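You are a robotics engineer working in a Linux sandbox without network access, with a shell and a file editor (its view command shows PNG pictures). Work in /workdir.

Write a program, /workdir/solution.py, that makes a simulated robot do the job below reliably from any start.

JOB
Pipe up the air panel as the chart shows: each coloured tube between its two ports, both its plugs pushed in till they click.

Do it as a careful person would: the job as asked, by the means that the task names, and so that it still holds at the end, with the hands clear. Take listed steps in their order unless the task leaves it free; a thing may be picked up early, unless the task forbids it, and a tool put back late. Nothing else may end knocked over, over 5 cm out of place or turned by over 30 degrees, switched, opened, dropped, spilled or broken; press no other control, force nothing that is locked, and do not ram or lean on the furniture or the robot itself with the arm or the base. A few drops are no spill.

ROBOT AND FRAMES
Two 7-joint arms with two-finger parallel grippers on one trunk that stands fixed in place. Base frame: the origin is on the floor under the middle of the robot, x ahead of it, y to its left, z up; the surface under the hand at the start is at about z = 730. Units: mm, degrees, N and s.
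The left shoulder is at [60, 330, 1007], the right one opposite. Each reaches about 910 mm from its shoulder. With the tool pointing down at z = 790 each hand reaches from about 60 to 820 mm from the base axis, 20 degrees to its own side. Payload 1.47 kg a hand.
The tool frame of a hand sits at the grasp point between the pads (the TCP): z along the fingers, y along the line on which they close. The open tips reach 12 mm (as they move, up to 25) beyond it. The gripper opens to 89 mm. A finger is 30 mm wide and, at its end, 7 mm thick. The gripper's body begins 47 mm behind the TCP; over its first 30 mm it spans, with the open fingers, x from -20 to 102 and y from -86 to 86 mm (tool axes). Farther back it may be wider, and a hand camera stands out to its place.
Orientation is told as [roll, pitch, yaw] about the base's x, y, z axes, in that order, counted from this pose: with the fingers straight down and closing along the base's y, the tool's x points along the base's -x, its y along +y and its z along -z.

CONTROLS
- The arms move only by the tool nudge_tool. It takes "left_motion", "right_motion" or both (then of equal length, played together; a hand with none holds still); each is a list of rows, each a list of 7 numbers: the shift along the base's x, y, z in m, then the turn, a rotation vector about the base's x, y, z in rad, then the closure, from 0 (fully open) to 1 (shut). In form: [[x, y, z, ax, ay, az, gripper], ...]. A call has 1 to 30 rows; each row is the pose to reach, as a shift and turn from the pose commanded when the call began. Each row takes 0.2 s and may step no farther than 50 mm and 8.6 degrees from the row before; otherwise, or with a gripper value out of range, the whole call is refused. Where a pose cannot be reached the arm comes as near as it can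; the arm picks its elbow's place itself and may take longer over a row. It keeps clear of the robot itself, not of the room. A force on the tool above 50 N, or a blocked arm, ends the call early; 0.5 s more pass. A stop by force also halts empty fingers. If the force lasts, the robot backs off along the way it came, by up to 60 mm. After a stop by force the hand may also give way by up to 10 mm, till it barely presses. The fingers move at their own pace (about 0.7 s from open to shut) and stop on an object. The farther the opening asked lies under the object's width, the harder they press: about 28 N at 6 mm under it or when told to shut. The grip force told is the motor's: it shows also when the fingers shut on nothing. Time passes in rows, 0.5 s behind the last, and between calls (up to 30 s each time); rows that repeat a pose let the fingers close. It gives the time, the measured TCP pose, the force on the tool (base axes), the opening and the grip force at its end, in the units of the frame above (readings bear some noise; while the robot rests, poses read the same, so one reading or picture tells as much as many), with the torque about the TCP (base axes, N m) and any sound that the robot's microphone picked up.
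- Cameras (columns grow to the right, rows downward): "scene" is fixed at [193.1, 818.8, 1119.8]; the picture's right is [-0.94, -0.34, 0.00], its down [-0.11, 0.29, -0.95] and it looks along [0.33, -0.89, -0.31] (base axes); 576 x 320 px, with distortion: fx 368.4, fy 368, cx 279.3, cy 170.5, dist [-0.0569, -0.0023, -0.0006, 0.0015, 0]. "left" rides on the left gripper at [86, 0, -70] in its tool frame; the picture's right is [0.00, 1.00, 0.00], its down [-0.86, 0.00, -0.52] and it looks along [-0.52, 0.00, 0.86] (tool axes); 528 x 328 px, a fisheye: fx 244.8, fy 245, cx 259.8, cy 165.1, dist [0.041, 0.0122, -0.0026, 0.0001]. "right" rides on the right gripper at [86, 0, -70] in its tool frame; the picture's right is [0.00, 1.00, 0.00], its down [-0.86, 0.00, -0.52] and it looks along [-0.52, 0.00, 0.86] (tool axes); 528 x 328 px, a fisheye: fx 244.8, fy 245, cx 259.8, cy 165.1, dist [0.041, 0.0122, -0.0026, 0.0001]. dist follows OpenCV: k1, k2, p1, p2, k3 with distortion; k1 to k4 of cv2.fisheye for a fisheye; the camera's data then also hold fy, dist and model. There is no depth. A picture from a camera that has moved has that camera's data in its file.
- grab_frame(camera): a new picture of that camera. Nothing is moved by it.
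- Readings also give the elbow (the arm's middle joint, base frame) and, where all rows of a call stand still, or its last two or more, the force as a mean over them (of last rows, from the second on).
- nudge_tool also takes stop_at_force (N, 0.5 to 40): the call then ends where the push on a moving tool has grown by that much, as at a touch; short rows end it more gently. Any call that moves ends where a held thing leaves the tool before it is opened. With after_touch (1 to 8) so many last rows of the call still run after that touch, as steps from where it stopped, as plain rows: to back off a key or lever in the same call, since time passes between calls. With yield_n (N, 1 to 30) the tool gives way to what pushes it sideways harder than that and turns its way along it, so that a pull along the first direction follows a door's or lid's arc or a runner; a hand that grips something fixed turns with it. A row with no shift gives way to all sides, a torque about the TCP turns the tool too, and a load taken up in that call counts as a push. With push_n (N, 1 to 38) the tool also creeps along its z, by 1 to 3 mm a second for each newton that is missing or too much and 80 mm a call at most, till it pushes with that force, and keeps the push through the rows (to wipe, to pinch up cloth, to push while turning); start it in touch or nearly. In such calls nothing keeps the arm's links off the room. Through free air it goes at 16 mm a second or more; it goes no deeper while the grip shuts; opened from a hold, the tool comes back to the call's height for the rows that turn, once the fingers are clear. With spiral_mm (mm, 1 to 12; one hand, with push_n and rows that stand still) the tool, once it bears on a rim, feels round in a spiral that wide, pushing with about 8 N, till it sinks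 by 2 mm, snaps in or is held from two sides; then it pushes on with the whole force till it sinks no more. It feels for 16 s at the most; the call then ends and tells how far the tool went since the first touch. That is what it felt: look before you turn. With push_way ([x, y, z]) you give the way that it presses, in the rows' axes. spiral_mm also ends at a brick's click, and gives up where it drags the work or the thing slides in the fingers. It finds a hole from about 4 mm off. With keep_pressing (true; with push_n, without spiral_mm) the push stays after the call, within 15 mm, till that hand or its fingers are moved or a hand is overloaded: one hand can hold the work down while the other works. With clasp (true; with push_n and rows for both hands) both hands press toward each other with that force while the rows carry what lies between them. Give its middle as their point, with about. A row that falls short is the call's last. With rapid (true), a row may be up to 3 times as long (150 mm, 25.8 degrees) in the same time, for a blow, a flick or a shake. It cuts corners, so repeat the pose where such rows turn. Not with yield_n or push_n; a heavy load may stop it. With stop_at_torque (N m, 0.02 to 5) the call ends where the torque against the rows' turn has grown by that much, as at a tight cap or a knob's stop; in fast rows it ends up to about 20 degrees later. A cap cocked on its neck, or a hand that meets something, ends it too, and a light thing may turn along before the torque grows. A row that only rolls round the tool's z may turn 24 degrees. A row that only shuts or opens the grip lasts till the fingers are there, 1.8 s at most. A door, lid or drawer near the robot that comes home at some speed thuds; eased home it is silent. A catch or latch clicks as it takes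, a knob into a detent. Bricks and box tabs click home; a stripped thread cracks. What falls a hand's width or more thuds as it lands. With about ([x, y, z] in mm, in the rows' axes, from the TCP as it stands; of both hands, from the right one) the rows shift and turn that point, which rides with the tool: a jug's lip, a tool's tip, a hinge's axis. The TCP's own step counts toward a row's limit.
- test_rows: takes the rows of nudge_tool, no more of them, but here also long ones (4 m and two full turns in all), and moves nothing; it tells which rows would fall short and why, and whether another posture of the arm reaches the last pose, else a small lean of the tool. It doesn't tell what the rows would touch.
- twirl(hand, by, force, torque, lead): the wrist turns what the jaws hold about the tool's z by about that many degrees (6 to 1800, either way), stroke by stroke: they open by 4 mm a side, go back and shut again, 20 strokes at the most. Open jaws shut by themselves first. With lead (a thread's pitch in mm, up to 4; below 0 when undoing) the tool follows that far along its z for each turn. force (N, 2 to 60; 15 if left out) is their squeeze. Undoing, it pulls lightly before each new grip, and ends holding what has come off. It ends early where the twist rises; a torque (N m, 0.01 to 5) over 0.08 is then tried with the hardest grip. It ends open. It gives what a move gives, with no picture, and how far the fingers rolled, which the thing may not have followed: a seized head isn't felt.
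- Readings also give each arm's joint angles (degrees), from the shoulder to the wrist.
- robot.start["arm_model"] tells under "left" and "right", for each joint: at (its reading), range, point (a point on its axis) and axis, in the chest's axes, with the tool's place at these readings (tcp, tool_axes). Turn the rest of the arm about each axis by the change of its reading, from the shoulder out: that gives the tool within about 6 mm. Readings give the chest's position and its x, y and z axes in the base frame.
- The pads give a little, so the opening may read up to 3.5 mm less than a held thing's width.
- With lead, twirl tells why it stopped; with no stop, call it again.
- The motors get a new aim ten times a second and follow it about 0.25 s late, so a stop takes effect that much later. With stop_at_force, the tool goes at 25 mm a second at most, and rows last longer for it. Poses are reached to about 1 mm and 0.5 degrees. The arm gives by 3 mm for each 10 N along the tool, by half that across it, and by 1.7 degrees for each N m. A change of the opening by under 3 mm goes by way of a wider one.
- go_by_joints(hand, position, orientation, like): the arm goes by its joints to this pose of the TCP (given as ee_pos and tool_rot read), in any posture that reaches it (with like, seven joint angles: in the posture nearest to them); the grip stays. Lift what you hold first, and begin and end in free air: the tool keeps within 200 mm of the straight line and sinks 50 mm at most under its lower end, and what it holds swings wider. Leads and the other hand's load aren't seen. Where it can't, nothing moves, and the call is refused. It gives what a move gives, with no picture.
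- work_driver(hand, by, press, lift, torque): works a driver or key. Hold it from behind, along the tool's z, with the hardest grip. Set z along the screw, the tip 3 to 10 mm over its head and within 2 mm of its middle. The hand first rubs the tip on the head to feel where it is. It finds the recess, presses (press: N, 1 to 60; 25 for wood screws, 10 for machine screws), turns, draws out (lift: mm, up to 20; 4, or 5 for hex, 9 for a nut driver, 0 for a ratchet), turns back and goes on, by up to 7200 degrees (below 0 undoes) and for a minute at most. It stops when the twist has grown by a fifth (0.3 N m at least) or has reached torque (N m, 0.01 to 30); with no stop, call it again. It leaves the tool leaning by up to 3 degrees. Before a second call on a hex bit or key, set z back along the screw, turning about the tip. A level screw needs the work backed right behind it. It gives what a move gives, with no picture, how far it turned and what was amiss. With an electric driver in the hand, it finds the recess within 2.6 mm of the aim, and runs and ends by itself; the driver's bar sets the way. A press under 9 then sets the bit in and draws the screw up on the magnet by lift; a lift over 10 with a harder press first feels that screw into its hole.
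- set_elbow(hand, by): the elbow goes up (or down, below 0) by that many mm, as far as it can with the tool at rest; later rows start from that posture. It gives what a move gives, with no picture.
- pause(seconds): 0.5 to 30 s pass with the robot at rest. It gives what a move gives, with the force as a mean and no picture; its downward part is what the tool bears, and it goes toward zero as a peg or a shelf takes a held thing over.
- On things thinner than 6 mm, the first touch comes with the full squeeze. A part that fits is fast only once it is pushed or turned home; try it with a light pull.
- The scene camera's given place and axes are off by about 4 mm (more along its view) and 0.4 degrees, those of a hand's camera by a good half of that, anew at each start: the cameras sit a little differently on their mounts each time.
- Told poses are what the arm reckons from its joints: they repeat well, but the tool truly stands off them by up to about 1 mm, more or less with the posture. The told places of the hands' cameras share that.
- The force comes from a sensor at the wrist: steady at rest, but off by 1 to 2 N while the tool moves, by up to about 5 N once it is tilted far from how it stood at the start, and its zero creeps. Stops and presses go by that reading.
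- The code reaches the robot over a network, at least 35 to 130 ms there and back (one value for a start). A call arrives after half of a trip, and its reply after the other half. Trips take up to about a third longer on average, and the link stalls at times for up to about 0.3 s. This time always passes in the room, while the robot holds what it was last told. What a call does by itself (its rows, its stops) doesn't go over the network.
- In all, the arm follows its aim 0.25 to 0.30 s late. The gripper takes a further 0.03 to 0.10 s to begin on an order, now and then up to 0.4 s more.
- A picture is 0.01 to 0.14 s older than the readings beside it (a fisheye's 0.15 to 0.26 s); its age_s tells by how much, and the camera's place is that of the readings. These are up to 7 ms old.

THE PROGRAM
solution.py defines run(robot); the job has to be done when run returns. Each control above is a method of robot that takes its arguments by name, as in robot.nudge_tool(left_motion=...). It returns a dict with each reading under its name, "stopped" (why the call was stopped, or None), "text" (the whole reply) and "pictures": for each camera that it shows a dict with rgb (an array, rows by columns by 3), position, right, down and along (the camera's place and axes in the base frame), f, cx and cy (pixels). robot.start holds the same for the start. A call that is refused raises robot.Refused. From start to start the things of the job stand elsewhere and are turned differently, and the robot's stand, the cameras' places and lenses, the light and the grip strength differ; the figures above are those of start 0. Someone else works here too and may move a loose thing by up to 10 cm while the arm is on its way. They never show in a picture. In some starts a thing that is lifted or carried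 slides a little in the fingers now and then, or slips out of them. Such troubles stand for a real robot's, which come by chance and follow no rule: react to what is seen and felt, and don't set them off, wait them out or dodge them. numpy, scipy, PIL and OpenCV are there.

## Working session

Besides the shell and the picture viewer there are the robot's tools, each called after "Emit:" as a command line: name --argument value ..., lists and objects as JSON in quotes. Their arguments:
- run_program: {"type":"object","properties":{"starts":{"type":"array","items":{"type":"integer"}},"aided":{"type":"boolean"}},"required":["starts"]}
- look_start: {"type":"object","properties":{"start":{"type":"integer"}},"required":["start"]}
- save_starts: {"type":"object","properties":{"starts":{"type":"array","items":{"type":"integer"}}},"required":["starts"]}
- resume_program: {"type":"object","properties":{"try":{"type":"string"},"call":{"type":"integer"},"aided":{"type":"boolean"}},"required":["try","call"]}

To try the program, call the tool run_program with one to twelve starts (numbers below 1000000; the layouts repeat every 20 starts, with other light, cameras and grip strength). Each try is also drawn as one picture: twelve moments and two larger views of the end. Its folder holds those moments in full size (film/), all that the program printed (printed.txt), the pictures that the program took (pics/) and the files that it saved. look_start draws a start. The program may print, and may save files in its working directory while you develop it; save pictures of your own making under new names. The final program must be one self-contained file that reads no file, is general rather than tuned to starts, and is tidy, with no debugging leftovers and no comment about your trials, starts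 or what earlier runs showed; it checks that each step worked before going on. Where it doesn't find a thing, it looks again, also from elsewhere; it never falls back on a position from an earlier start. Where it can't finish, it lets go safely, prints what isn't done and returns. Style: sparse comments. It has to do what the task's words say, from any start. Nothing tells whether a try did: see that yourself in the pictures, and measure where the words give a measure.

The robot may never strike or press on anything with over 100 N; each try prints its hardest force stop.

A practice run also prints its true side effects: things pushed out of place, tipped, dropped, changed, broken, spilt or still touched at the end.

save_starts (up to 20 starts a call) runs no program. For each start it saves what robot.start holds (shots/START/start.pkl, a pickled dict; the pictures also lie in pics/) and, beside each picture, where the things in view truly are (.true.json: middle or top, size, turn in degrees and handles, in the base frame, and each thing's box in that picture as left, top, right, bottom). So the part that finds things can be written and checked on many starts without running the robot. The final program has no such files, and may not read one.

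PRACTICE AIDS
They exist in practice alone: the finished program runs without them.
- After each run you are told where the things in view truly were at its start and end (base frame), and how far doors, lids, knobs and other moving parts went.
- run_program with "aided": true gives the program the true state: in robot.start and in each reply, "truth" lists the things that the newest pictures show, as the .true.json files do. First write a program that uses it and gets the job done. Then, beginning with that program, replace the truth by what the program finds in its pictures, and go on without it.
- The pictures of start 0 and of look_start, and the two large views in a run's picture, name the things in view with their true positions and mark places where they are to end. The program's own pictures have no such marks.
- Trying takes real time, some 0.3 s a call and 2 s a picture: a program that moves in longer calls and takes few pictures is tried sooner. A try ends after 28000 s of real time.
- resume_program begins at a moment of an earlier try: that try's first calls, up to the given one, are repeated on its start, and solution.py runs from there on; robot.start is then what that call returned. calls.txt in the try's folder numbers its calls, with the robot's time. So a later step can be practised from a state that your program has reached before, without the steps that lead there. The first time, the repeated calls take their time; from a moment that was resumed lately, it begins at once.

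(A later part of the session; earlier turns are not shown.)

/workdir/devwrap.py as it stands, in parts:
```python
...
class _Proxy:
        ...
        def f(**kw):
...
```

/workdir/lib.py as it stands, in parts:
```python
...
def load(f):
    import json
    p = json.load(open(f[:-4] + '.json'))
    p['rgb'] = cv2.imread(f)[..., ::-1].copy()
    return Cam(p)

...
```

```bash
cd /workdir && cut -c1-210 runs/008_start0/log.txt | head -75; grep -v '^    #' runs/008_start0/log.txt | cut -c1-200 | tail -n +25; cat > tops.py <<'E'
import sys,glob,cv2,numpy as np
fs=sorted(glob.glob(sys.argv[1]+'/top*.png'))
if len(sys.argv)>2: fs=[f for f in fs if int(sys.argv[2])<=int(f[-6:-4])<=int(sys.argv[3])]
ims=[cv2.copyMakeBorder(cv2.imread(f),1,1,1,1,0) for f in fs]
while len(ims)%2: ims.append(ims[0]*0+255)
cv2.imwrite('v/a.png',np.vstack([np.hstack(ims[i:i+2]) for i in range(0,len(ims),2)]))
E
python tops.py runs/008_start0
```

```text
    #1 t=1 l [379.9, 199.6, 999.9] [0.1, -20.1, 0.0] F [0.7, 0.9, 0.9] w 88.8 j7 -137.6  
    #2 t=3 r [379.9, -200.1, 1000.1] [0.0, -19.9, 0.2] F [-0.1, -0.8, 0.0] w 88.8 j7 -138.0  
  locate_panel -> True 
  read_wiring -> True 
SURVEY 1 call 22 views 4 seated [] len [445, 281, 415, 417, 414]
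PLAN new right <black [ 549.2 -154.5  736.4] h34 r-0 s0.85> 33.9 8
    #24 t=32 r [604.0, -183.1, 846.1] [0.0, 12.0, 34.1] F [-0.2, -0.1, -0.1] w 88.8 j7 -166.1  
    #26 t=33 r [543.2, -157.2, 831.9] [0.1, 0.2, 33.8] F [-0.1, -0.7, 0.3] w 88.8 j7 -153.8  
  look_closely -> <black [ 549.4 -153.3  736.4] h33 r-0 s0.84> true [551.0, -152.0, 736.0] h34 tilt90
    #28 t=35 r [545.2, -157.1, 818.4] [0.1, -0.1, 33.2] F [-0.1, -0.3, 0.0] w 21.6 j7 -152.8  
    #29 t=38 r [544.7, -156.8, 756.3] [0.1, -0.1, 33.2] F [0.0, -0.1, 0.1] w 21.6 j7 -150.7  
    #30 t=39 r [544.7, -156.8, 756.3] [0.1, -0.1, 33.2] F [0.2, -0.2, 0.3] w 12.8 j7 -150.7  
  pick -> <black [  5.8   0.  -19.9] h0 r-0 s0.00> 
    #31 t=46 r [579.6, -192.0, 794.7] [-0.1, 0.2, -0.1] F [-0.2, -0.3, 0.0] w 12.8 j7 -126.1  
  carry -> True 
  sight -> <black [  5.6   0.  -19.7] h0 r3 s0.92> [ 634.3 -190.6  775.4]  
    #33 t=48 r [600.3, -190.3, 794.9] [-0.3, 2.3, -0.1] F [-0.4, 0.0, 0.0] w 12.8 j7 -129.3  
    #34 t=49 r [601.4, -190.1, 796.1] [0.2, 2.5, -0.1] F [-0.5, -0.4, -0.3] w 12.8 j7 -129.7  
    #35 t=51 r [614.9, -190.2, 795.8] [0.3, 2.6, -0.1] F [4.0, 2.1, -2.2] w 12.8 j7 -131.1  stopped in row 10 (right hand): the force on the tool changed by as much as was asked; the commanded pose now lies on 
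    #36 t=52 r [614.9, -190.2, 795.8] [0.3, 2.6, -0.1] F [3.4, 1.6, -1.4] w 12.8 j7 -131.1  
    #37 t=54 r [597.4, -190.9, 795.9] [0.1, 2.8, -0.1] F [-0.4, 0.1, 0.0] w 12.8 j7 -129.4  
    #38 t=55 r [600.7, -190.6, 795.7] [0.3, 2.3, -0.1] F [-0.5, -0.2, -0.5] w 12.8 j7 -129.5  
    #39 t=56 r [600.6, -190.6, 794.7] [-0.4, 2.6, -0.2] F [-0.2, -0.2, -0.2] w 12.8 j7 -129.4  
    #40 t=59 r [616.8, -190.1, 794.8] [-0.3, 2.8, 0.0] F [0.0, 0.1, -1.2] w 12.8 j7 -131.3 snap stopped in row 13 (right hand): the force on the tool changed by as much as was asked; the commanded pose now lies
    #41 t=60 r [616.8, -190.1, 794.8] [-0.3, 2.8, 0.0] F [0.1, 0.0, -0.2] w 12.8 j7 -131.3  
  insert -> True 
    #42 t=61 r [616.7, -190.2, 794.9] [-0.2, 2.3, 0.0] F [-0.3, -0.4, 0.3] w 24.4 j7 -131.1  
    #43 t=63 r [616.7, -190.7, 879.8] [-0.2, 2.3, 0.0] F [-0.1, -0.6, -0.1] w 24.4 j7 -133.4  
    #44 t=64 r [513.7, -189.6, 940.3] [0.2, 0.2, -0.2] F [-0.2, -0.6, 0.0] w 88.8 j7 -126.0  
  install -> True 
SURVEY 2 call 51 views 4 seated [8] len [450, 284, 416, 419, 418]
PLAN new right <black [499.5 -78.5 736.4] h33 r0 s0.83> 33.0 7
    #53 t=77 r [563.9, -106.8, 846.3] [0.2, 11.9, 33.0] F [-0.5, 0.1, 0.4] w 88.8 j7 -155.6  
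    #55 t=78 r [494.7, -82.5, 831.1] [-0.2, 0.1, 32.9] F [-0.4, -0.5, -0.1] w 88.8 j7 -141.4  
  look_closely -> <black [499.6 -77.1 736.5] h33 r0 s0.85> true [502.0, -76.0, 737.0] h33 tilt90
    #57 t=80 r [494.7, -80.3, 818.4] [-0.1, 0.2, 33.4] F [-0.4, -0.3, 0.3] w 22.4 j7 -141.4  
    #58 t=83 r [494.5, -80.1, 756.7] [0.3, -0.2, 33.4] F [-0.1, -0.2, 0.4] w 22.4 j7 -139.4  
    #59 t=84 r [494.4, -80.1, 756.7] [0.3, -0.2, 33.4] F [-0.3, 0.0, 0.2] w 12.8 j7 -139.4  
  pick -> <black [  5.8  -0.  -20.2] h0 r-0 s0.00> 
    #60 t=93 r [580.4, -122.2, 795.3] [-0.1, -0.1, -0.1] F [-0.1, -0.4, 0.0] w 12.8 j7 -120.5  
  carry -> True 
  sight -> <black [  5.9   0.  -20. ] h0 r2 s0.93> [ 634.2 -120.6  775. ]  
    #62 t=94 r [600.0, -120.6, 795.5] [-0.1, 2.6, 0.0] F [-0.3, -0.4, -0.2] w 12.8 j7 -124.5  
    #63 t=95 r [600.0, -120.5, 795.4] [-0.1, 2.5, 0.0] F [-0.5, -0.3, -0.2] w 12.8 j7 -124.4  
    #64 t=98 r [615.1, -120.2, 795.5] [0.0, 2.2, -0.1] F [4.4, 1.1, -1.8] w 12.8 j7 -125.9 snap stopped in row 10 (right hand): the force on the tool changed by as much as was asked; the commanded pose now lies
    #65 t=98 r [615.0, -120.3, 795.4] [0.1, 2.0, 0.0] F [3.2, 2.0, -1.8] w 12.8 j7 -125.8  
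  insert -> True 
    #66 t=100 r [615.0, -120.2, 795.4] [0.1, 2.0, -0.1] F [-0.7, -0.1, 0.1] w 24.4 j7 -125.8  
    #67 t=102 r [612.6, -120.6, 879.6] [0.0, 2.4, -0.1] F [-0.3, -0.5, 0.0] w 24.4 j7 -127.8  
    #68 t=104 r [513.8, -119.9, 939.8] [-0.1, -0.2, 0.0] F [-0.5, -0.6, 0.2] w 88.8 j7 -119.0  
  install -> True 
SURVEY 3 call 75 views 4 seated [7, 8] len [446, 275, 415, 418, 418]
PLAN new left <blue [545.5  59.8 736.5] h-3 r0 s0.89> -2.7 0
    #77 t=116 l [587.8, 117.1, 845.8] [-0.1, 11.9, -3.0] F [-0.6, -0.2, -0.4] w 88.8 j7 -133.4  
    #79 t=117 l [538.9, 59.9, 831.5] [0.0, 0.1, -2.5] F [0.3, -0.5, -0.1] w 88.8 j7 -117.4  
  look_closely -> <blue [545.6  60.7 736.5] h-2 r-0 s0.95> true [547.0, 61.0, 736.0] h-2 tilt90
    #81 t=118 l [540.0, 61.2, 818.6] [0.3, -0.2, -2.4] F [0.2, 0.0, -0.1] w 22.4 j7 -116.7  
    #82 t=122 l [539.5, 61.2, 756.7] [-0.4, 0.1, -2.4] F [0.1, -0.3, 0.0] w 22.4 j7 -114.8  
    #83 t=123 l [539.5, 61.3, 756.5] [-0.4, 0.1, -2.3] F [0.0, -0.1, 0.3] w 12.8 j7 -114.8  
  pick -> <blue [  6.2  -0.  -20.2] h0 r0 s0.00> 
    #84 t=138 l [580.6, 327.4, 794.6] [0.3, 0.3, 0.2] F [0.1, 0.1, 0.0] w 12.8 j7 -139.9  
  carry -> True 
  sight -> <blue [  6.2  -0.2 -20.3] h0 r-1 s0.90> [634.7 328.4 774.7]  
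    #86 t=140 l [599.4, 329.0, 795.3] [-0.1, -0.6, 0.0] F [0.0, -0.6, 0.2] w 12.8 j7 -141.4  
    #87 t=141 l [599.5, 329.0, 795.5] [-0.1, -0.6, 0.0] F [-0.2, -0.1, -0.2] w 12.8 j7 -141.3  
    #88 t=144 l [616.5, 329.3, 794.5] [-0.1, -0.4, -0.3] F [-0.7, -0.2, -1.2] w 12.8 j7 -143.0 snap stopped in row 13 (left hand): the force on the tool changed by as much as was asked; the commanded pose now l
    #89 t=145 l [616.4, 329.1, 794.4] [0.1, -0.7, -0.2] F [-1.1, 1.2, 0.0] w 12.8 j7 -142.5  
  insert -> True 
    #90 t=146 l [617.2, 328.5, 794.8] [0.2, -0.7, -0.2] F [0.2, 0.2, 0.2] w 23.6 j7 -142.5  
    #91 t=148 l [617.0, 329.0, 880.5] [-0.3, -0.8, -0.2] F [0.0, 0.1, 0.0] w 23.6 j7 -145.7  
    #92 t=149 l [515.0, 328.1, 939.4] [0.2, 0.1, -0.1] F [0.3, -0.2, 0.1] w 88.8 j7 -143.1  
  install -> True 
SURVEY 4 call 99 views 4 seated [0, 7, 8] len [444, 278, 416, 420, 418]
PLAN new left <blue [541.4 -17.6 736.5] h-50 r-0 s0.89> -50.4 3
    #101 t=163 l [589.4, 19.9, 901.5] [-0.2, 10.5, -46.8] F [-0.1, 0.2, -0.5] w 88.8 j7 -168.1  
  insert -> True 
  install -> True 
SURVEY 4 call 99 views 4 seated [0, 7, 8] len [444, 278, 416, 420, 418]
PLAN new left <blue [541.4 -17.6 736.5] h-50 r-0 s0.89> -50.4 3
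  look_closely -> <blue [541.3 -15.7 736.4] h-50 r-0 s0.90> true [542.0, -17.0, 737.0] h-50 tilt90
  pick -> <blue [  6.9  -0.  -19.7] h0 r0 s0.00> 
  carry -> True 
  sight -> <blue [  7.5   0.3 -19.9] h0 r-1 s0.87> [634.7  44.2 775.3]  
  insert -> True 
  install -> True 
SURVEY 5 call 123 views 4 seated [0, 3, 7, 8] len [449, 295, 418, 420, 419]
  odd <green [566.7 124.4 737.5] h22 r-8 s0.81> true [568.0, 126.0, 738.0] h23 tilt84
PLAN new left <yellow [440.6 265.9 736.5] h7 r0 s0.90> 7.3 4
  look_closely -> <yellow [440.8 266.2 736.5] h8 r0 s0.96> true [442.0, 267.0, 736.0] h8 tilt90
  pick -> <yellow [  6.    0.  -19.6] h0 r-0 s0.00> 
  carry -> True 
  sight -> <yellow [  6.4   0.1 -19.4] h0 r0 s0.89> [634.2  -1.4 774.7]  
  insert -> True 
  install -> True 
SURVEY 6 call 147 views 4 seated [0, 3, 4, 7, 8] len [446, 419, 417, 421, 419]
  odd <green [566.7 124.5 737.5] h23 r-8 s0.78> true [568.0, 126.0, 738.0] h23 tilt83
  odd <green [589.3  35.8 736.5] h22 r-0 s0.63> true [591.0, 38.0, 737.0] h22 tilt90
PLAN new left <yellow [429.4 332.4 736.5] h91 r-0 s0.89> 90.7 2
  look_closely -> <yellow [430.5 332.7 736.5] h91 r-0 s0.96> true [430.0, 335.0, 737.0] h91 tilt90
  pick -> <yellow [  6.3   0.  -19.7] h0 r-0 s0.00> 
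  carry -> True 
  sight -> <yellow [  7.4  -0.5 -19.3] h0 r1 s0.82> [634.4 138.  774.7]  
  insert -> True 
  install -> True 
SURVEY 7 call 171 views 4 seated [0, 2, 3, 4, 7, 8] len [440, 418, 420, 419, 116]
  odd <green [569.3 125.1 736.5] h23 r-0 s0.63> true [568.0, 127.0, 738.0] h23 tilt83
  odd <green [589.8  35.1 736.5] h23 r-0 s0.62> true [591.0, 38.0, 737.0] h22 tilt90
      test right right hand would fall short: row 5, 6, 7 (row 5: joint 1 at its end (1 is at the shoulder); short by 18.0 mm and 1.0 degrees; another posture of the arm reaches the last pose)
      test right right hand would fall short: row 6, 7 (row 6: joint 1 at its end (1 is at the shoulder); short by 104.0 mm and 4.0 degrees; another posture of the arm reaches the last pose)
      test right right hand would fall short: row 5, 6, 7 (row 5: joint 1 at its end (1 is at the shoulder); short by 33.0 mm and 1.0 degrees; another posture of the arm reaches the last pose)
      test right right hand would fall short: row 6, 7 (row 6: joint 1 at its end (1 is at the shoulder); short by 61.0 mm and 2.0 degrees; another posture of the arm reaches the last pose)
PLAN new right <red [ 589.2 -372.2  736.5] h22 r0 s0.88> 22.5 5
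  look_closely -> <red [ 589.1 -370.2  736.5] h22 r0 s0.92> true [591.0, -369.0, 736.0] h23 tilt90
  pick -> <red [  6.1   0.  -20.3] h0 r0 s0.00> 
  carry -> True 
  sight -> <red [  6.7   0.1 -20.1] h0 r1 s0.94> [634.6 -40.9 775.4]  
  insert -> True 
  install -> True 
SURVEY 8 call 200 views 4 seated [0, 2, 3, 4, 5, 7, 8] len [421, 418, 420, 420, 417]
  odd <green [568.9 125.5 737. ] h24 r-7 s0.67> true [568.0, 127.0, 738.0] h23 tilt83
  odd <green [590.3  35.4 736.5] h22 r-0 s0.63> true [591.0, 38.0, 737.0] h22 tilt90
PLAN new right <red [ 561.9 -265.9  736.5] h-26 r0 s0.91> -25.6 ([404.8 238.2 756.5] y-0 p0)
  look_closely -> <red [ 561.4 -263.6  736.4] h-26 r-0 s0.95> true [563.0, -264.0, 737.0] h154 tilt90
  pick -> <red [  6.2   0.  -19.6] h0 r0 s0.00> 
  carry -> False 
  relay -> False 
SURVEY 9 call 221 views 4 seated [0, 2, 3, 4, 5, 7, 8] len [246, 420, 419, 420, 419]
  odd <red [443.8 131.1 737.4] h63 r-9 s0.87> true [444.0, 133.0, 738.0] h236 tilt80
  odd <green [569.7 126.4 736.5] h22 r-0 s0.67> true [569.0, 127.0, 737.0] h21 tilt85
  odd <green [589.5  35.1 736.5] h22 r-0 s0.63> true [591.0, 38.0, 737.0] h22 tilt90
PLAN None
END real 783 s
```

View /workdir/v/a.png

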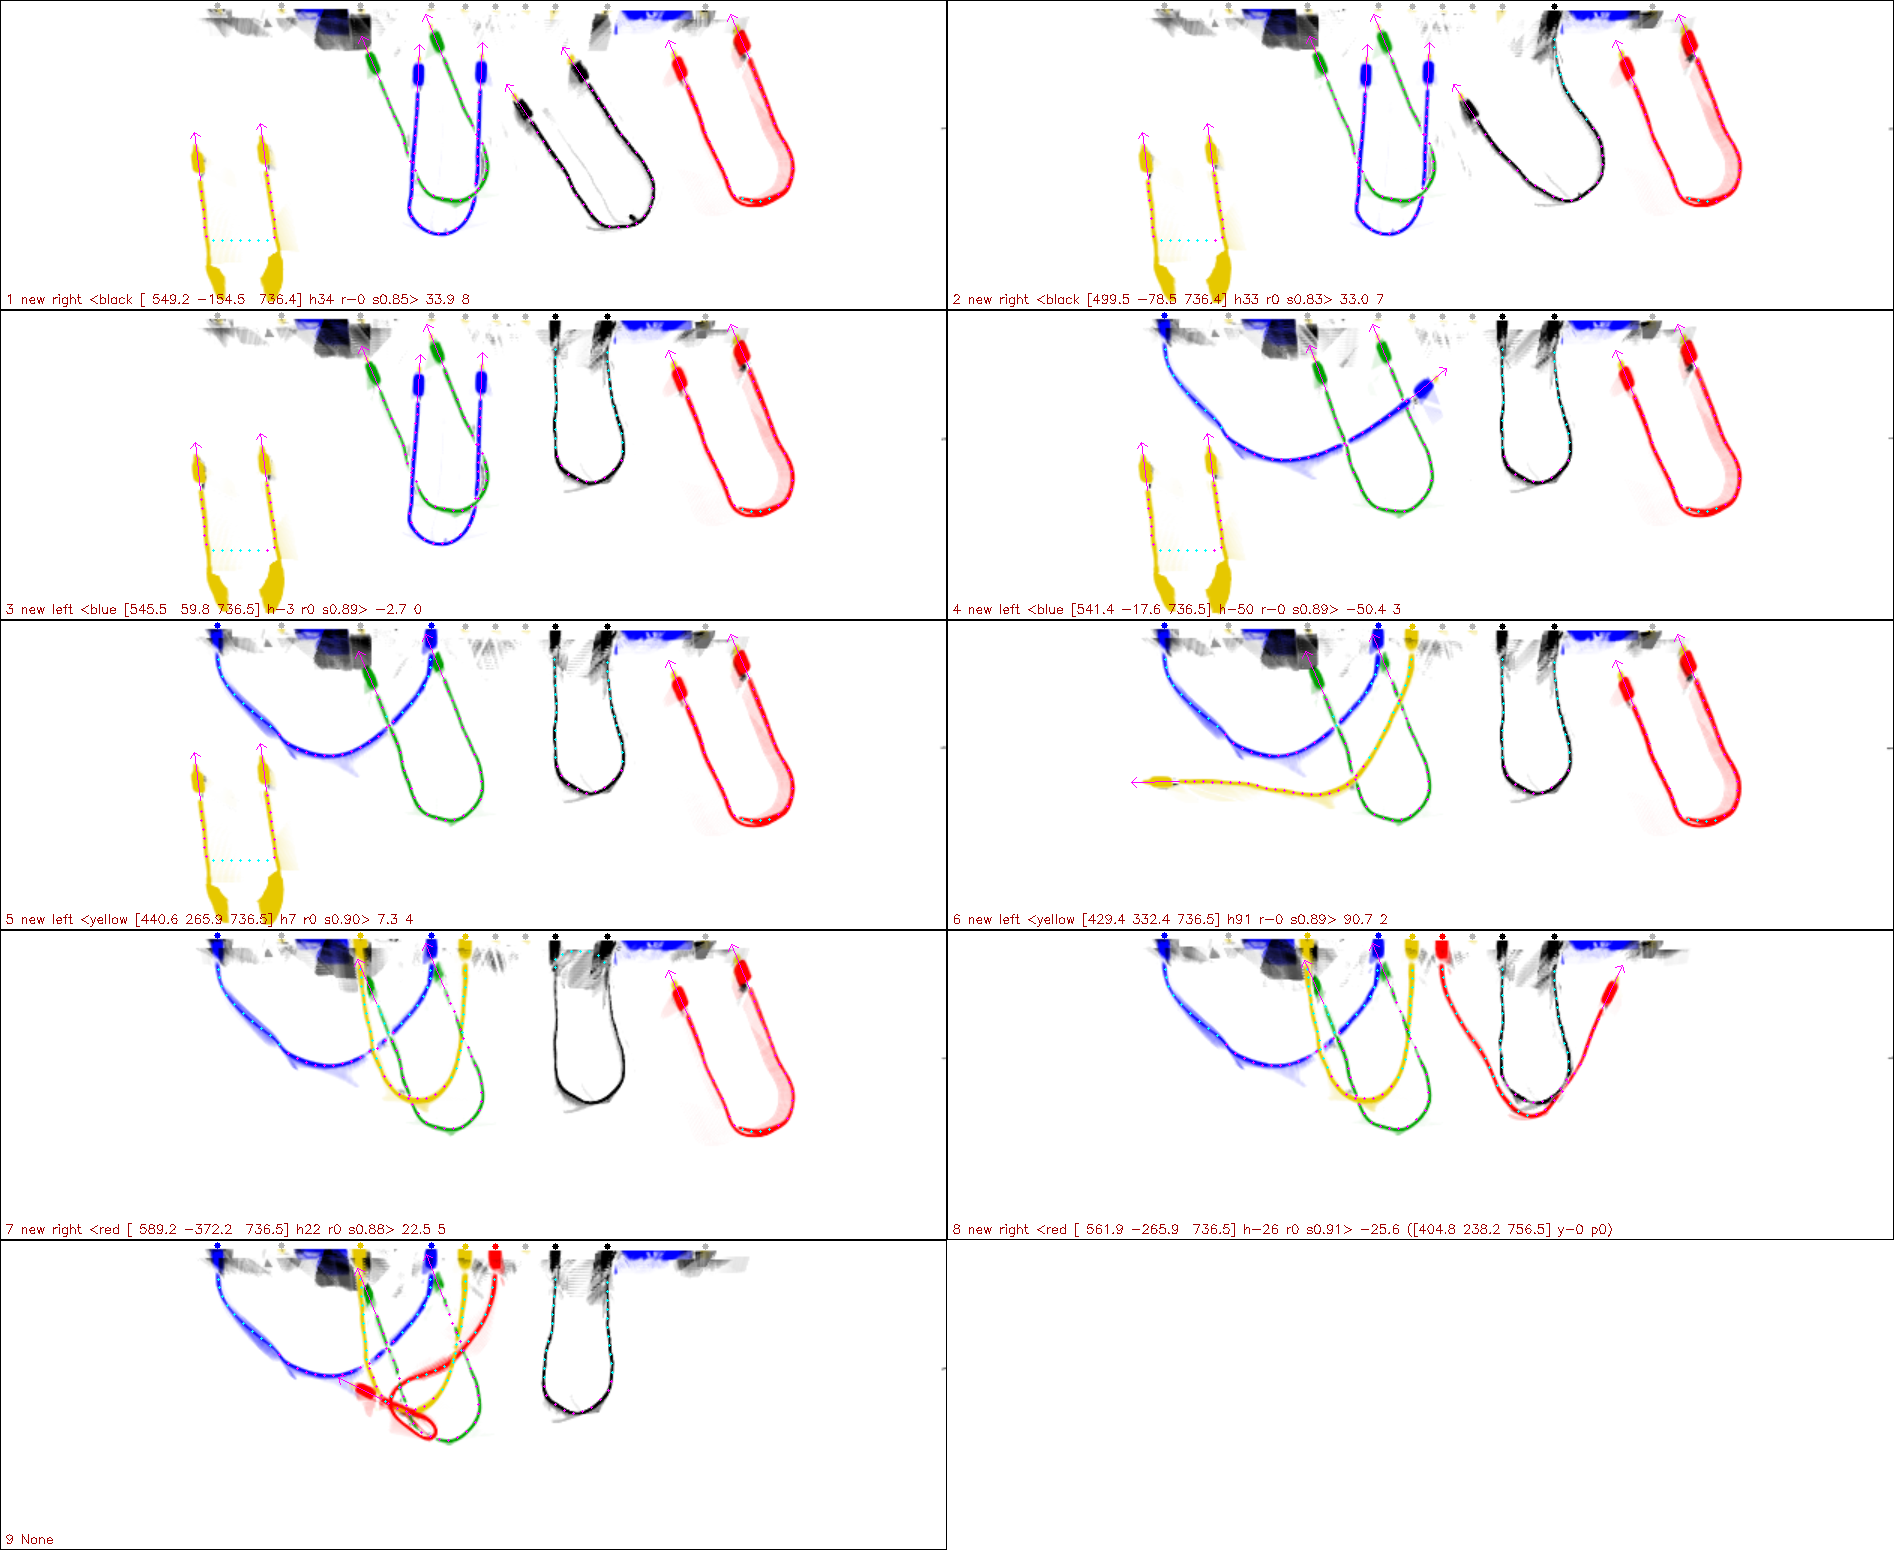

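```bash
cd /workdir && grep -A22 'SURVEY 8' runs/008_start0/log.txt | cut -c1-330; grep -E 'snap|stopped' runs/008_start0/log.txt | cut -c1-150; python - <<'E'
import pickle
R=pickle.load(open('/workdir/runs/008_start0/rec.pkl','rb'))
print(R[34][1]['text']); print(R[39][1]['text'])
E
```

```text
SURVEY 8 call 200 views 4 seated [0, 2, 3, 4, 5, 7, 8] len [421, 418, 420, 420, 417]
  odd <green [568.9 125.5 737. ] h24 r-7 s0.67> true [568.0, 127.0, 738.0] h23 tilt83
  odd <green [590.3  35.4 736.5] h22 r-0 s0.63> true [591.0, 38.0, 737.0] h22 tilt90
PLAN new right <red [ 561.9 -265.9  736.5] h-26 r0 s0.91> -25.6 ([404.8 238.2 756.5] y-0 p0)
    #203 t=344 r [571.4, -337.3, 846.1] [0.5, 12.0, -25.4] F [-0.1, 0.1, -0.2] w 88.8 j7 -117.6  
    #205 t=345 r [556.1, -262.1, 831.5] [-0.2, 0.1, -25.9] F [-0.6, -0.1, 0.3] w 88.8 j7 -102.1  
  look_closely -> <red [ 561.4 -263.6  736.4] h-26 r-0 s0.95> true [563.0, -264.0, 737.0] h154 tilt90
    #207 t=346 r [556.4, -261.5, 818.9] [0.2, -0.1, -25.9] F [0.0, 0.1, -0.1] w 21.6 j7 -101.5  
    #208 t=350 r [555.8, -261.0, 756.0] [-0.2, 0.2, -26.0] F [-0.4, -0.1, 0.0] w 21.6 j7 -100.3  
    #209 t=351 r [555.7, -261.0, 755.9] [-0.2, 0.2, -26.0] F [-0.1, 0.2, -0.1] w 12.8 j7 -100.3  
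  pick -> <red [  6.2   0.  -19.6] h0 r0 s0.00> 
    #210 t=370 r [442.6, 115.0, 818.2] [0.0, 0.0, -6.7] F [0.0, -0.5, 0.0] w 12.8 j7 -85.0  
  carry -> False 
    #211 t=373 r [443.0, 114.9, 759.5] [0.0, 0.0, -6.8] F [0.0, -0.2, 1.1] w 12.8 j7 -84.6  stopped in row 4 (right hand): the force on the tool changed by as much as was asked; the commanded pose now lies on the row's line, as far along as t
    #212 t=375 r [443.0, 114.8, 759.6] [0.0, 0.0, -6.8] F [0.2, 0.0, 0.3] w 24.4 j7 -84.6  
    #213 t=376 r [444.5, 113.7, 836.6] [0.0, -0.1, -7.2] F [-0.5, 0.3, 0.0] w 24.4 j7 -85.9  
    #214 t=377 r [445.3, 113.5, 861.3] [0.1, 0.3, -5.8] F [-0.2, -0.2, 0.4] w 88.8 j7 -88.5  
  relay -> False 
SURVEY 9 call 221 views 4 seated [0, 2, 3, 4, 5, 7, 8] len [246, 420, 419, 420, 419]
  odd <red [443.8 131.1 737.4] h63 r-9 s0.87> true [444.0, 133.0, 738.0] h236 tilt80
  odd <green [569.7 126.4 736.5] h22 r-0 s0.67> true [569.0, 127.0, 737.0] h21 tilt85
  odd <green [589.5  35.1 736.5] h22 r-0 s0.63> true [591.0, 38.0, 737.0] h22 tilt90
PLAN None
    #35 t=51 r [614.9, -190.2, 795.8] [0.3, 2.6, -0.1] F [4.0, 2.1, -2.2] w 12.8 j7 -131.1  stopped in row 10 (right hand): the force on the tool chan
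    #40 t=59 r [616.8, -190.1, 794.8] [-0.3, 2.8, 0.0] F [0.0, 0.1, -1.2] w 12.8 j7 -131.3 snap stopped in row 13 (right hand): the force on the tool 
    #64 t=98 r [615.1, -120.2, 795.5] [0.0, 2.2, -0.1] F [4.4, 1.1, -1.8] w 12.8 j7 -125.9 snap stopped in row 10 (right hand): the force on the tool 
    #88 t=144 l [616.5, 329.3, 794.5] [-0.1, -0.4, -0.3] F [-0.7, -0.2, -1.2] w 12.8 j7 -143.0 snap stopped in row 13 (left hand): the force on the to
    #112 t=183 l [615.1, 44.2, 794.5] [0.0, -0.4, 0.0] F [-0.9, 1.4, -0.4] w 12.8 j7 -118.4 snap stopped in row 13 (left hand): the force on the tool 
    #136 t=230 l [616.8, -0.6, 794.2] [0.1, 0.4, -0.1] F [-0.8, 0.5, -0.3] w 12.8 j7 -117.8 snap stopped in row 13 (left hand): the force on the tool 
    #160 t=276 l [615.5, 139.2, 794.6] [0.0, 0.9, 0.1] F [4.2, -0.8, -0.7] w 12.8 j7 -122.1 snap stopped in row 11 (left hand): the force on the tool 
    #189 t=325 r [615.4, -40.2, 795.2] [-0.3, 0.9, -0.4] F [5.9, 2.8, -2.3] w 12.8 j7 -120.2 snap stopped in row 11 (right hand): the force on the too
    #211 t=373 r [443.0, 114.9, 759.5] [0.0, 0.0, -6.8] F [0.0, -0.2, 1.1] w 12.8 j7 -84.6  stopped in row 4 (right hand): the force on the tool chang
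time: 51.2
left_ee_pos: [380.3, 390.2, 980.4]
left_tool_rot: [-0.1, -10.2, 0.1]
left_wrist_force: [0.3, 0.4, 0.6]
left_wrist_torque: [-0.06, 0.06, -0.01]
left_width: 88.8
left_grip_force: 0.0
left_joint angles: [60.7, -70.6, -50.2, 145.6, -52.4, 85.4, -145.0]
left_elbow: [-35.2, 581.0, 1136.0]
right_ee_pos: [614.9, -190.2, 795.8]
right_tool_rot: [0.3, 2.6, -0.1]
right_wrist_force: [4.0, 2.1, -2.2]
right_wrist_torque: [0.09, -0.12, 0.06]
right_width: 12.8
right_grip_force: 27.5
right_joint angles: [141.8, -64.4, -107.3, 95.7, -62.7, 73.4, -131.1]
right_elbow: [304.0, -457.8, 1120.0]
right joints allow a turn about the tool's z of: [330.0, -40.0]
chest position: [0.3, 0.1, 1007.1]
chest axes: [[1.0, 0.0, -0.0002], [0.0, 1.0, 0.0], [0.0002, 0.0, 1.0]]
stopped in row 10 (right hand): the force on the tool changed by as much as was asked; the commanded pose now lies on the row's line, as far along as the tool got
time: 58.8
left_ee_pos: [380.2, 390.1, 980.5]
left_tool_rot: [-0.1, -10.2, 0.1]
left_wrist_force: [0.3, -0.2, 0.6]
left_wrist_torque: [0.01, 0.06, 0.0]
left_width: 88.8
left_grip_force: 0.0
left_joint angles: [60.7, -70.6, -50.2, 145.6, -52.4, 85.4, -145.0]
left_elbow: [-35.2, 581.0, 1136.0]
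right_ee_pos: [616.8, -190.1, 794.8]
right_tool_rot: [-0.3, 2.8, 0.0]
right_wrist_force: [0.0, 0.1, -1.2]
right_wrist_torque: [0.03, -0.03, 0.0]
right_width: 12.8
right_grip_force: 27.8
right_joint angles: [142.7, -64.6, -107.6, 94.6, -62.8, 74.2, -131.3]
right_elbow: [306.1, -455.0, 1118.0]
right joints allow a turn about the tool's z of: [330.0, -40.0]
chest position: [0.1, 0.1, 1007.1]
chest axes: [[1.0, 0.0, 0.0], [0.0, 1.0, 0.0], [0.0, 0.0, 1.0]]
heard: snap
stopped in row 13 (right hand): the force on the tool changed by as much as was asked; the commanded pose now lies on the row's line, as far along as the tool got
```

View /workdir/runs/008_start0/film.png

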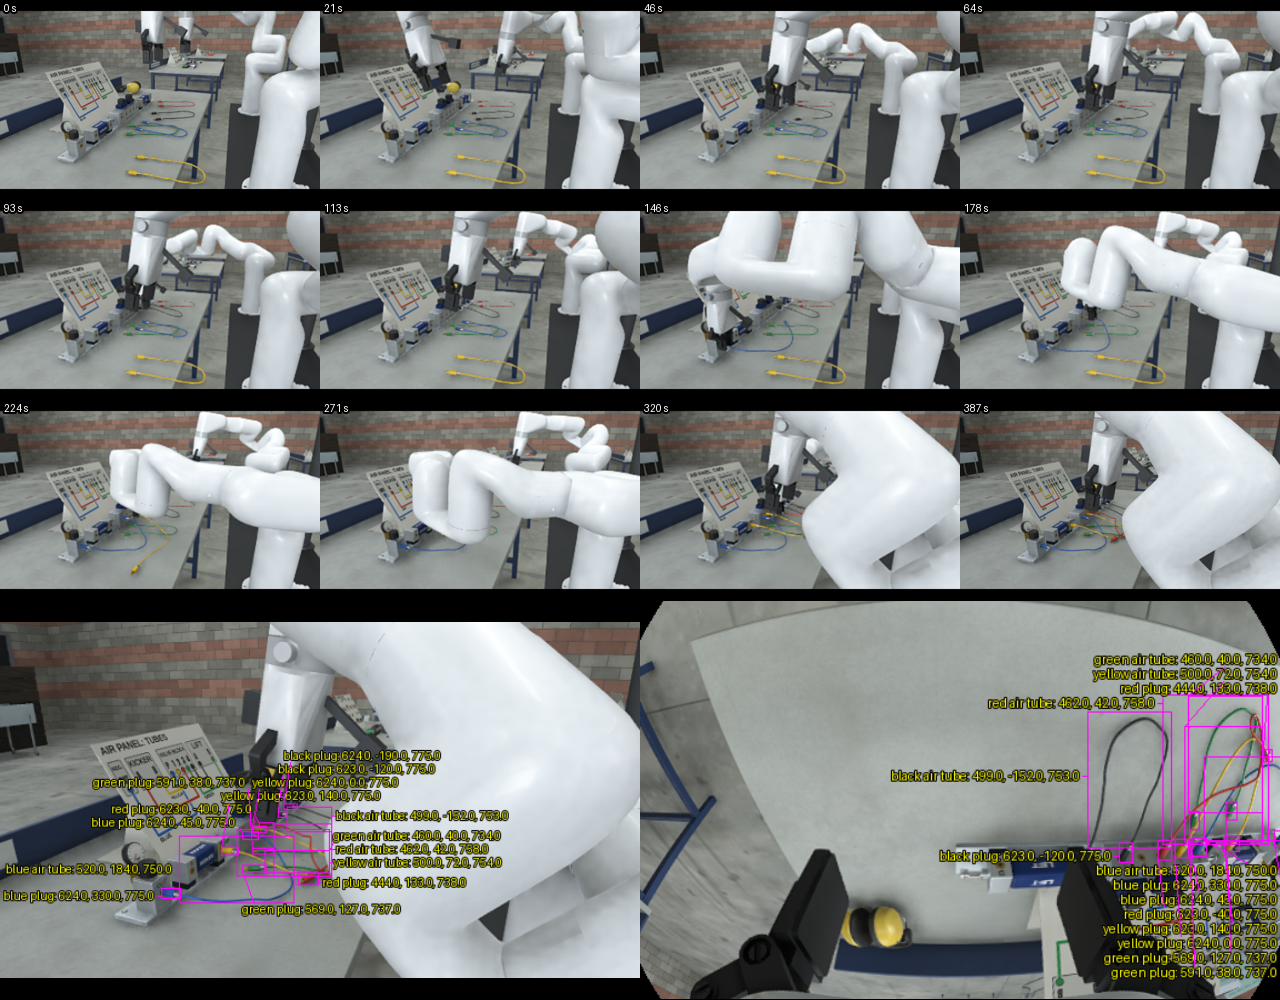

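```bash
cd /workdir && python - <<'E'
import pickle,numpy as np
R=pickle.load(open('/workdir/runs/008_start0/rec.pkl','rb'))
last=None
for i,(n,s) in enumerate(R):
    if n in('nudge_tool','go_by_joints'):
        j=np.round(s['right_joint angles']).astype(int)
        if (last is None or np.abs(j-last).max()>4) and (i<78 or i>165): print(i+1,s['time'],np.round(s['right_ee_pos']).astype(int),np.round(s['right_tool_rot']).astype(int),j,np.round(s['right_elbow']).astype(int)); last=j
print(R[209][1]['text'][-400:])
E
```

```text
1 1.4 [ 406 -221 1064] [0 0 0] [  78  -36  -45  122  -24   86 -139] [  67 -474 1267]
2 2.9 [ 380 -200 1000] [  0 -20   0] [  42  -41  -13  151  -23   54 -138] [ -47 -443 1261]
5 4.4 [ 400 -150  900] [  0 -35   0] [  24  -24    6  162  -54   18 -101] [ -10 -355 1295]
8 8.8 [ 404 -122  970] [  0 -10   0] [  46  -20  -11  138  -12   54 -139] [  33 -373 1300]
11 12.2 [ 484 -322 1000] [ 0 20  0] [ 114  -53  -81   98  -40  109 -142] [ 200 -518 1190]
14 15.1 [ 381 -390  980] [  0 -10   0] [  67  -77  -51  144  -57   92 -141] [ -11 -603 1104]
16 20.8 [ 404 -122  969] [  0 -10   0] [ 106  -44  -60  135  -48   72 -110] [ 156 -494 1236]
19 23.1 [ 484 -323 1000] [ 0 20  0] [ 113  -48  -83   99  -37  106 -145] [ 191 -508 1206]
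22 29.0 [ 381 -389  980] [  0 -10   0] [  64  -73  -51  145  -54   88 -143] [ -23 -590 1125]
24 31.8 [ 604 -183  846] [ 0 12 34] [ 150  -64 -104   84  -59   92 -166] [ 317 -421 1126]
26 33.1 [ 543 -157  832] [ 0  0 34] [ 134  -61  -97  112  -65   74 -154] [ 277 -482 1142]
29 38.0 [ 545 -157  756] [ 0  0 33] [ 137  -66 -106  112  -72   67 -151] [ 295 -480 1113]
31 46.2 [ 580 -192  795] [0 0 0] [ 135  -61 -105  107  -65   69 -126] [ 283 -479 1136]
33 47.6 [ 600 -190  795] [0 2 0] [ 140  -63 -107  100  -63   72 -129] [ 298 -464 1126]
40 58.8 [ 617 -190  795] [0 3 0] [ 143  -65 -108   95  -63   74 -131] [ 306 -455 1118]
43 63.1 [ 617 -191  880] [0 2 0] [ 141  -59 -101   92  -57   81 -133] [ 291 -451 1150]
44 64.5 [ 514 -190  940] [0 0 0] [ 120  -51  -83  114  -51   80 -126] [ 217 -496 1198]
45 66.3 [ 405 -122  970] [  0 -10   0] [ 110  -48  -61  134  -51   75 -108] [ 173 -503 1222]
48 68.4 [ 484 -322  999] [ 0 20  0] [ 114  -53  -81   98  -40  108 -142] [ 200 -519 1190]
51 73.9 [ 381 -390  980] [  0 -10   0] [  67  -77  -51  144  -57   92 -141] [ -11 -603 1103]
53 77.0 [ 564 -107  846] [ 0 12 33] [ 155  -64 -102   88  -58   91 -156] [ 326 -396 1124]
55 78.2 [495 -82 831] [ 0  0 33] [ 141  -62  -95  115  -66   74 -141] [ 296 -452 1142]
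58 83.2 [494 -80 757] [ 0  0 33] [ 144  -66 -104  116  -74   68 -139] [ 313 -447 1112]
60 92.6 [ 580 -122  795] [0 0 0] [ 146  -64 -106  101  -66   71 -120] [ 311 -439 1125]
62 93.9 [ 600 -121  796] [0 3 0] [ 150  -66 -107   94  -64   75 -124] [ 322 -423 1113]
67 102.1 [ 613 -121  880] [0 2 0] [ 151  -61 -102   87  -58   83 -128] [ 313 -413 1140]
68 103.5 [ 514 -120  940] [0 0 0] [ 134  -52  -86  109  -53   81 -119] [ 255 -459 1191]
69 105.2 [ 405 -122  970] [  0 -10   0] [ 113  -52  -62  133  -54   78 -106] [ 186 -509 1208]
72 107.5 [ 483 -322 1000] [ 0 20  0] [ 114  -56  -79   98  -42  110 -140] [ 204 -525 1179]
75 112.8 [ 380 -390  980] [  0 -10   0] [  70  -80  -51  144  -58   95 -139] [   0 -609 1090]
168 285.9 [ 483 -323 1000] [ 0 20  0] [ 112  -35  -92  100  -26   99 -154] [ 172 -468 1246]
171 291.5 [ 380 -390  980] [  0 -10   0] [  53  -63  -48  147  -47   78 -150] [ -55 -549 1173]
178 294.4 [ 604 -413  846] [ 0 12 22] [ 123  -66  -99   89  -65   94 -174] [ 250 -530 1118]
180 295.6 [ 584 -374  831] [ 0  0 23] [ 111  -68  -94  109  -70   80 -166] [ 206 -567 1114]
183 300.6 [ 584 -373  757] [ 0  0 22] [ 113  -72 -102  110  -77   74 -164] [ 218 -569 1086]
185 320.2 [580 -42 796] [0 0 0] [ 158  -69 -104   92  -69   76 -115] [ 338 -386 1099]
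187 321.5 [599 -42 795] [0 1 0] [ 161  -70 -105   86  -68   77 -118] [ 342 -376 1092]
189 325.2 [615 -40 795] [0 1 0] [ 164  -72 -106   81  -68   79 -120] [ 345 -362 1086]
192 329.8 [613 -41 880] [0 1 0] [ 163  -65 -101   78  -63   86 -122] [ 334 -359 1120]
193 331.2 [514 -40 940] [0 0 0] [ 150  -57  -89   99  -57   86 -112] [ 298 -407 1168]
194 333.1 [ 404 -122  969] [  0 -10   0] [ 117  -58  -62  133  -59   84 -102] [ 209 -518 1183]
197 335.4 [ 484 -322 1000] [ 0 20  0] [ 116  -62  -76   97  -46  114 -136] [ 218 -533 1157]
200 340.8 [ 380 -390  980] [  0 -10   0] [  74  -85  -50  144  -61  100 -136] [  17 -618 1067]
203 343.5 [ 571 -337  846] [  0  12 -25] [ 118  -74  -90  100  -63   92 -118] [ 238 -554 1089]
205 344.8 [ 556 -262  832] [  0   0 -26] [ 119  -70  -90  114  -72   82 -102] [ 241 -546 1104]
208 349.8 [ 556 -261  756] [  0   0 -26] [ 121  -75  -99  115  -80   76 -100] [ 252 -547 1073]
210 369.9 [443 115 818] [ 0  0 -7] [175 -82 -89  93 -82  91 -85] [ 353 -301 1050]
211 373.4 [443 115 760] [ 0  0 -7] [176 -85 -94  94 -86  86 -85] [ 356 -301 1027]
213 376.4 [444 114 837] [ 0  0 -7] [175 -75 -92  92 -75  87 -86] [ 347 -301 1081]
215 379.6 [ 404 -122  970] [  0 -10   0] [124 -70 -61 132 -66  95 -98] [ 249 -524 1130]
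218 381.8 [ 484 -322 1000] [ 0 20  0] [ 120  -72  -69   96  -53  122 -130] [ 239 -542 1116]
221 387.1 [ 381 -390  980] [  0 -10   0] [  82  -95  -48  143  -66  112 -132] [  61 -627 1017]
 [175.4, -81.8, -88.9, 92.7, -81.7, 90.7, -85.0]
right_elbow: [353.1, -301.0, 1050.1]
right hand out of reach, approached as far as the arm can: row 13 (row 13: joint 1 at its end (1 is at the shoulder); short by 24.0 mm and 1.0 degrees)
right joints allow a turn about the tool's z of: [260.0, -90.0]
chest position: [0.1, 0.1, 1007.1]
chest axes: [[1.0, 0.0, 0.0], [0.0, 1.0, 0.0], [0.0, 0.0, 1.0]]
```

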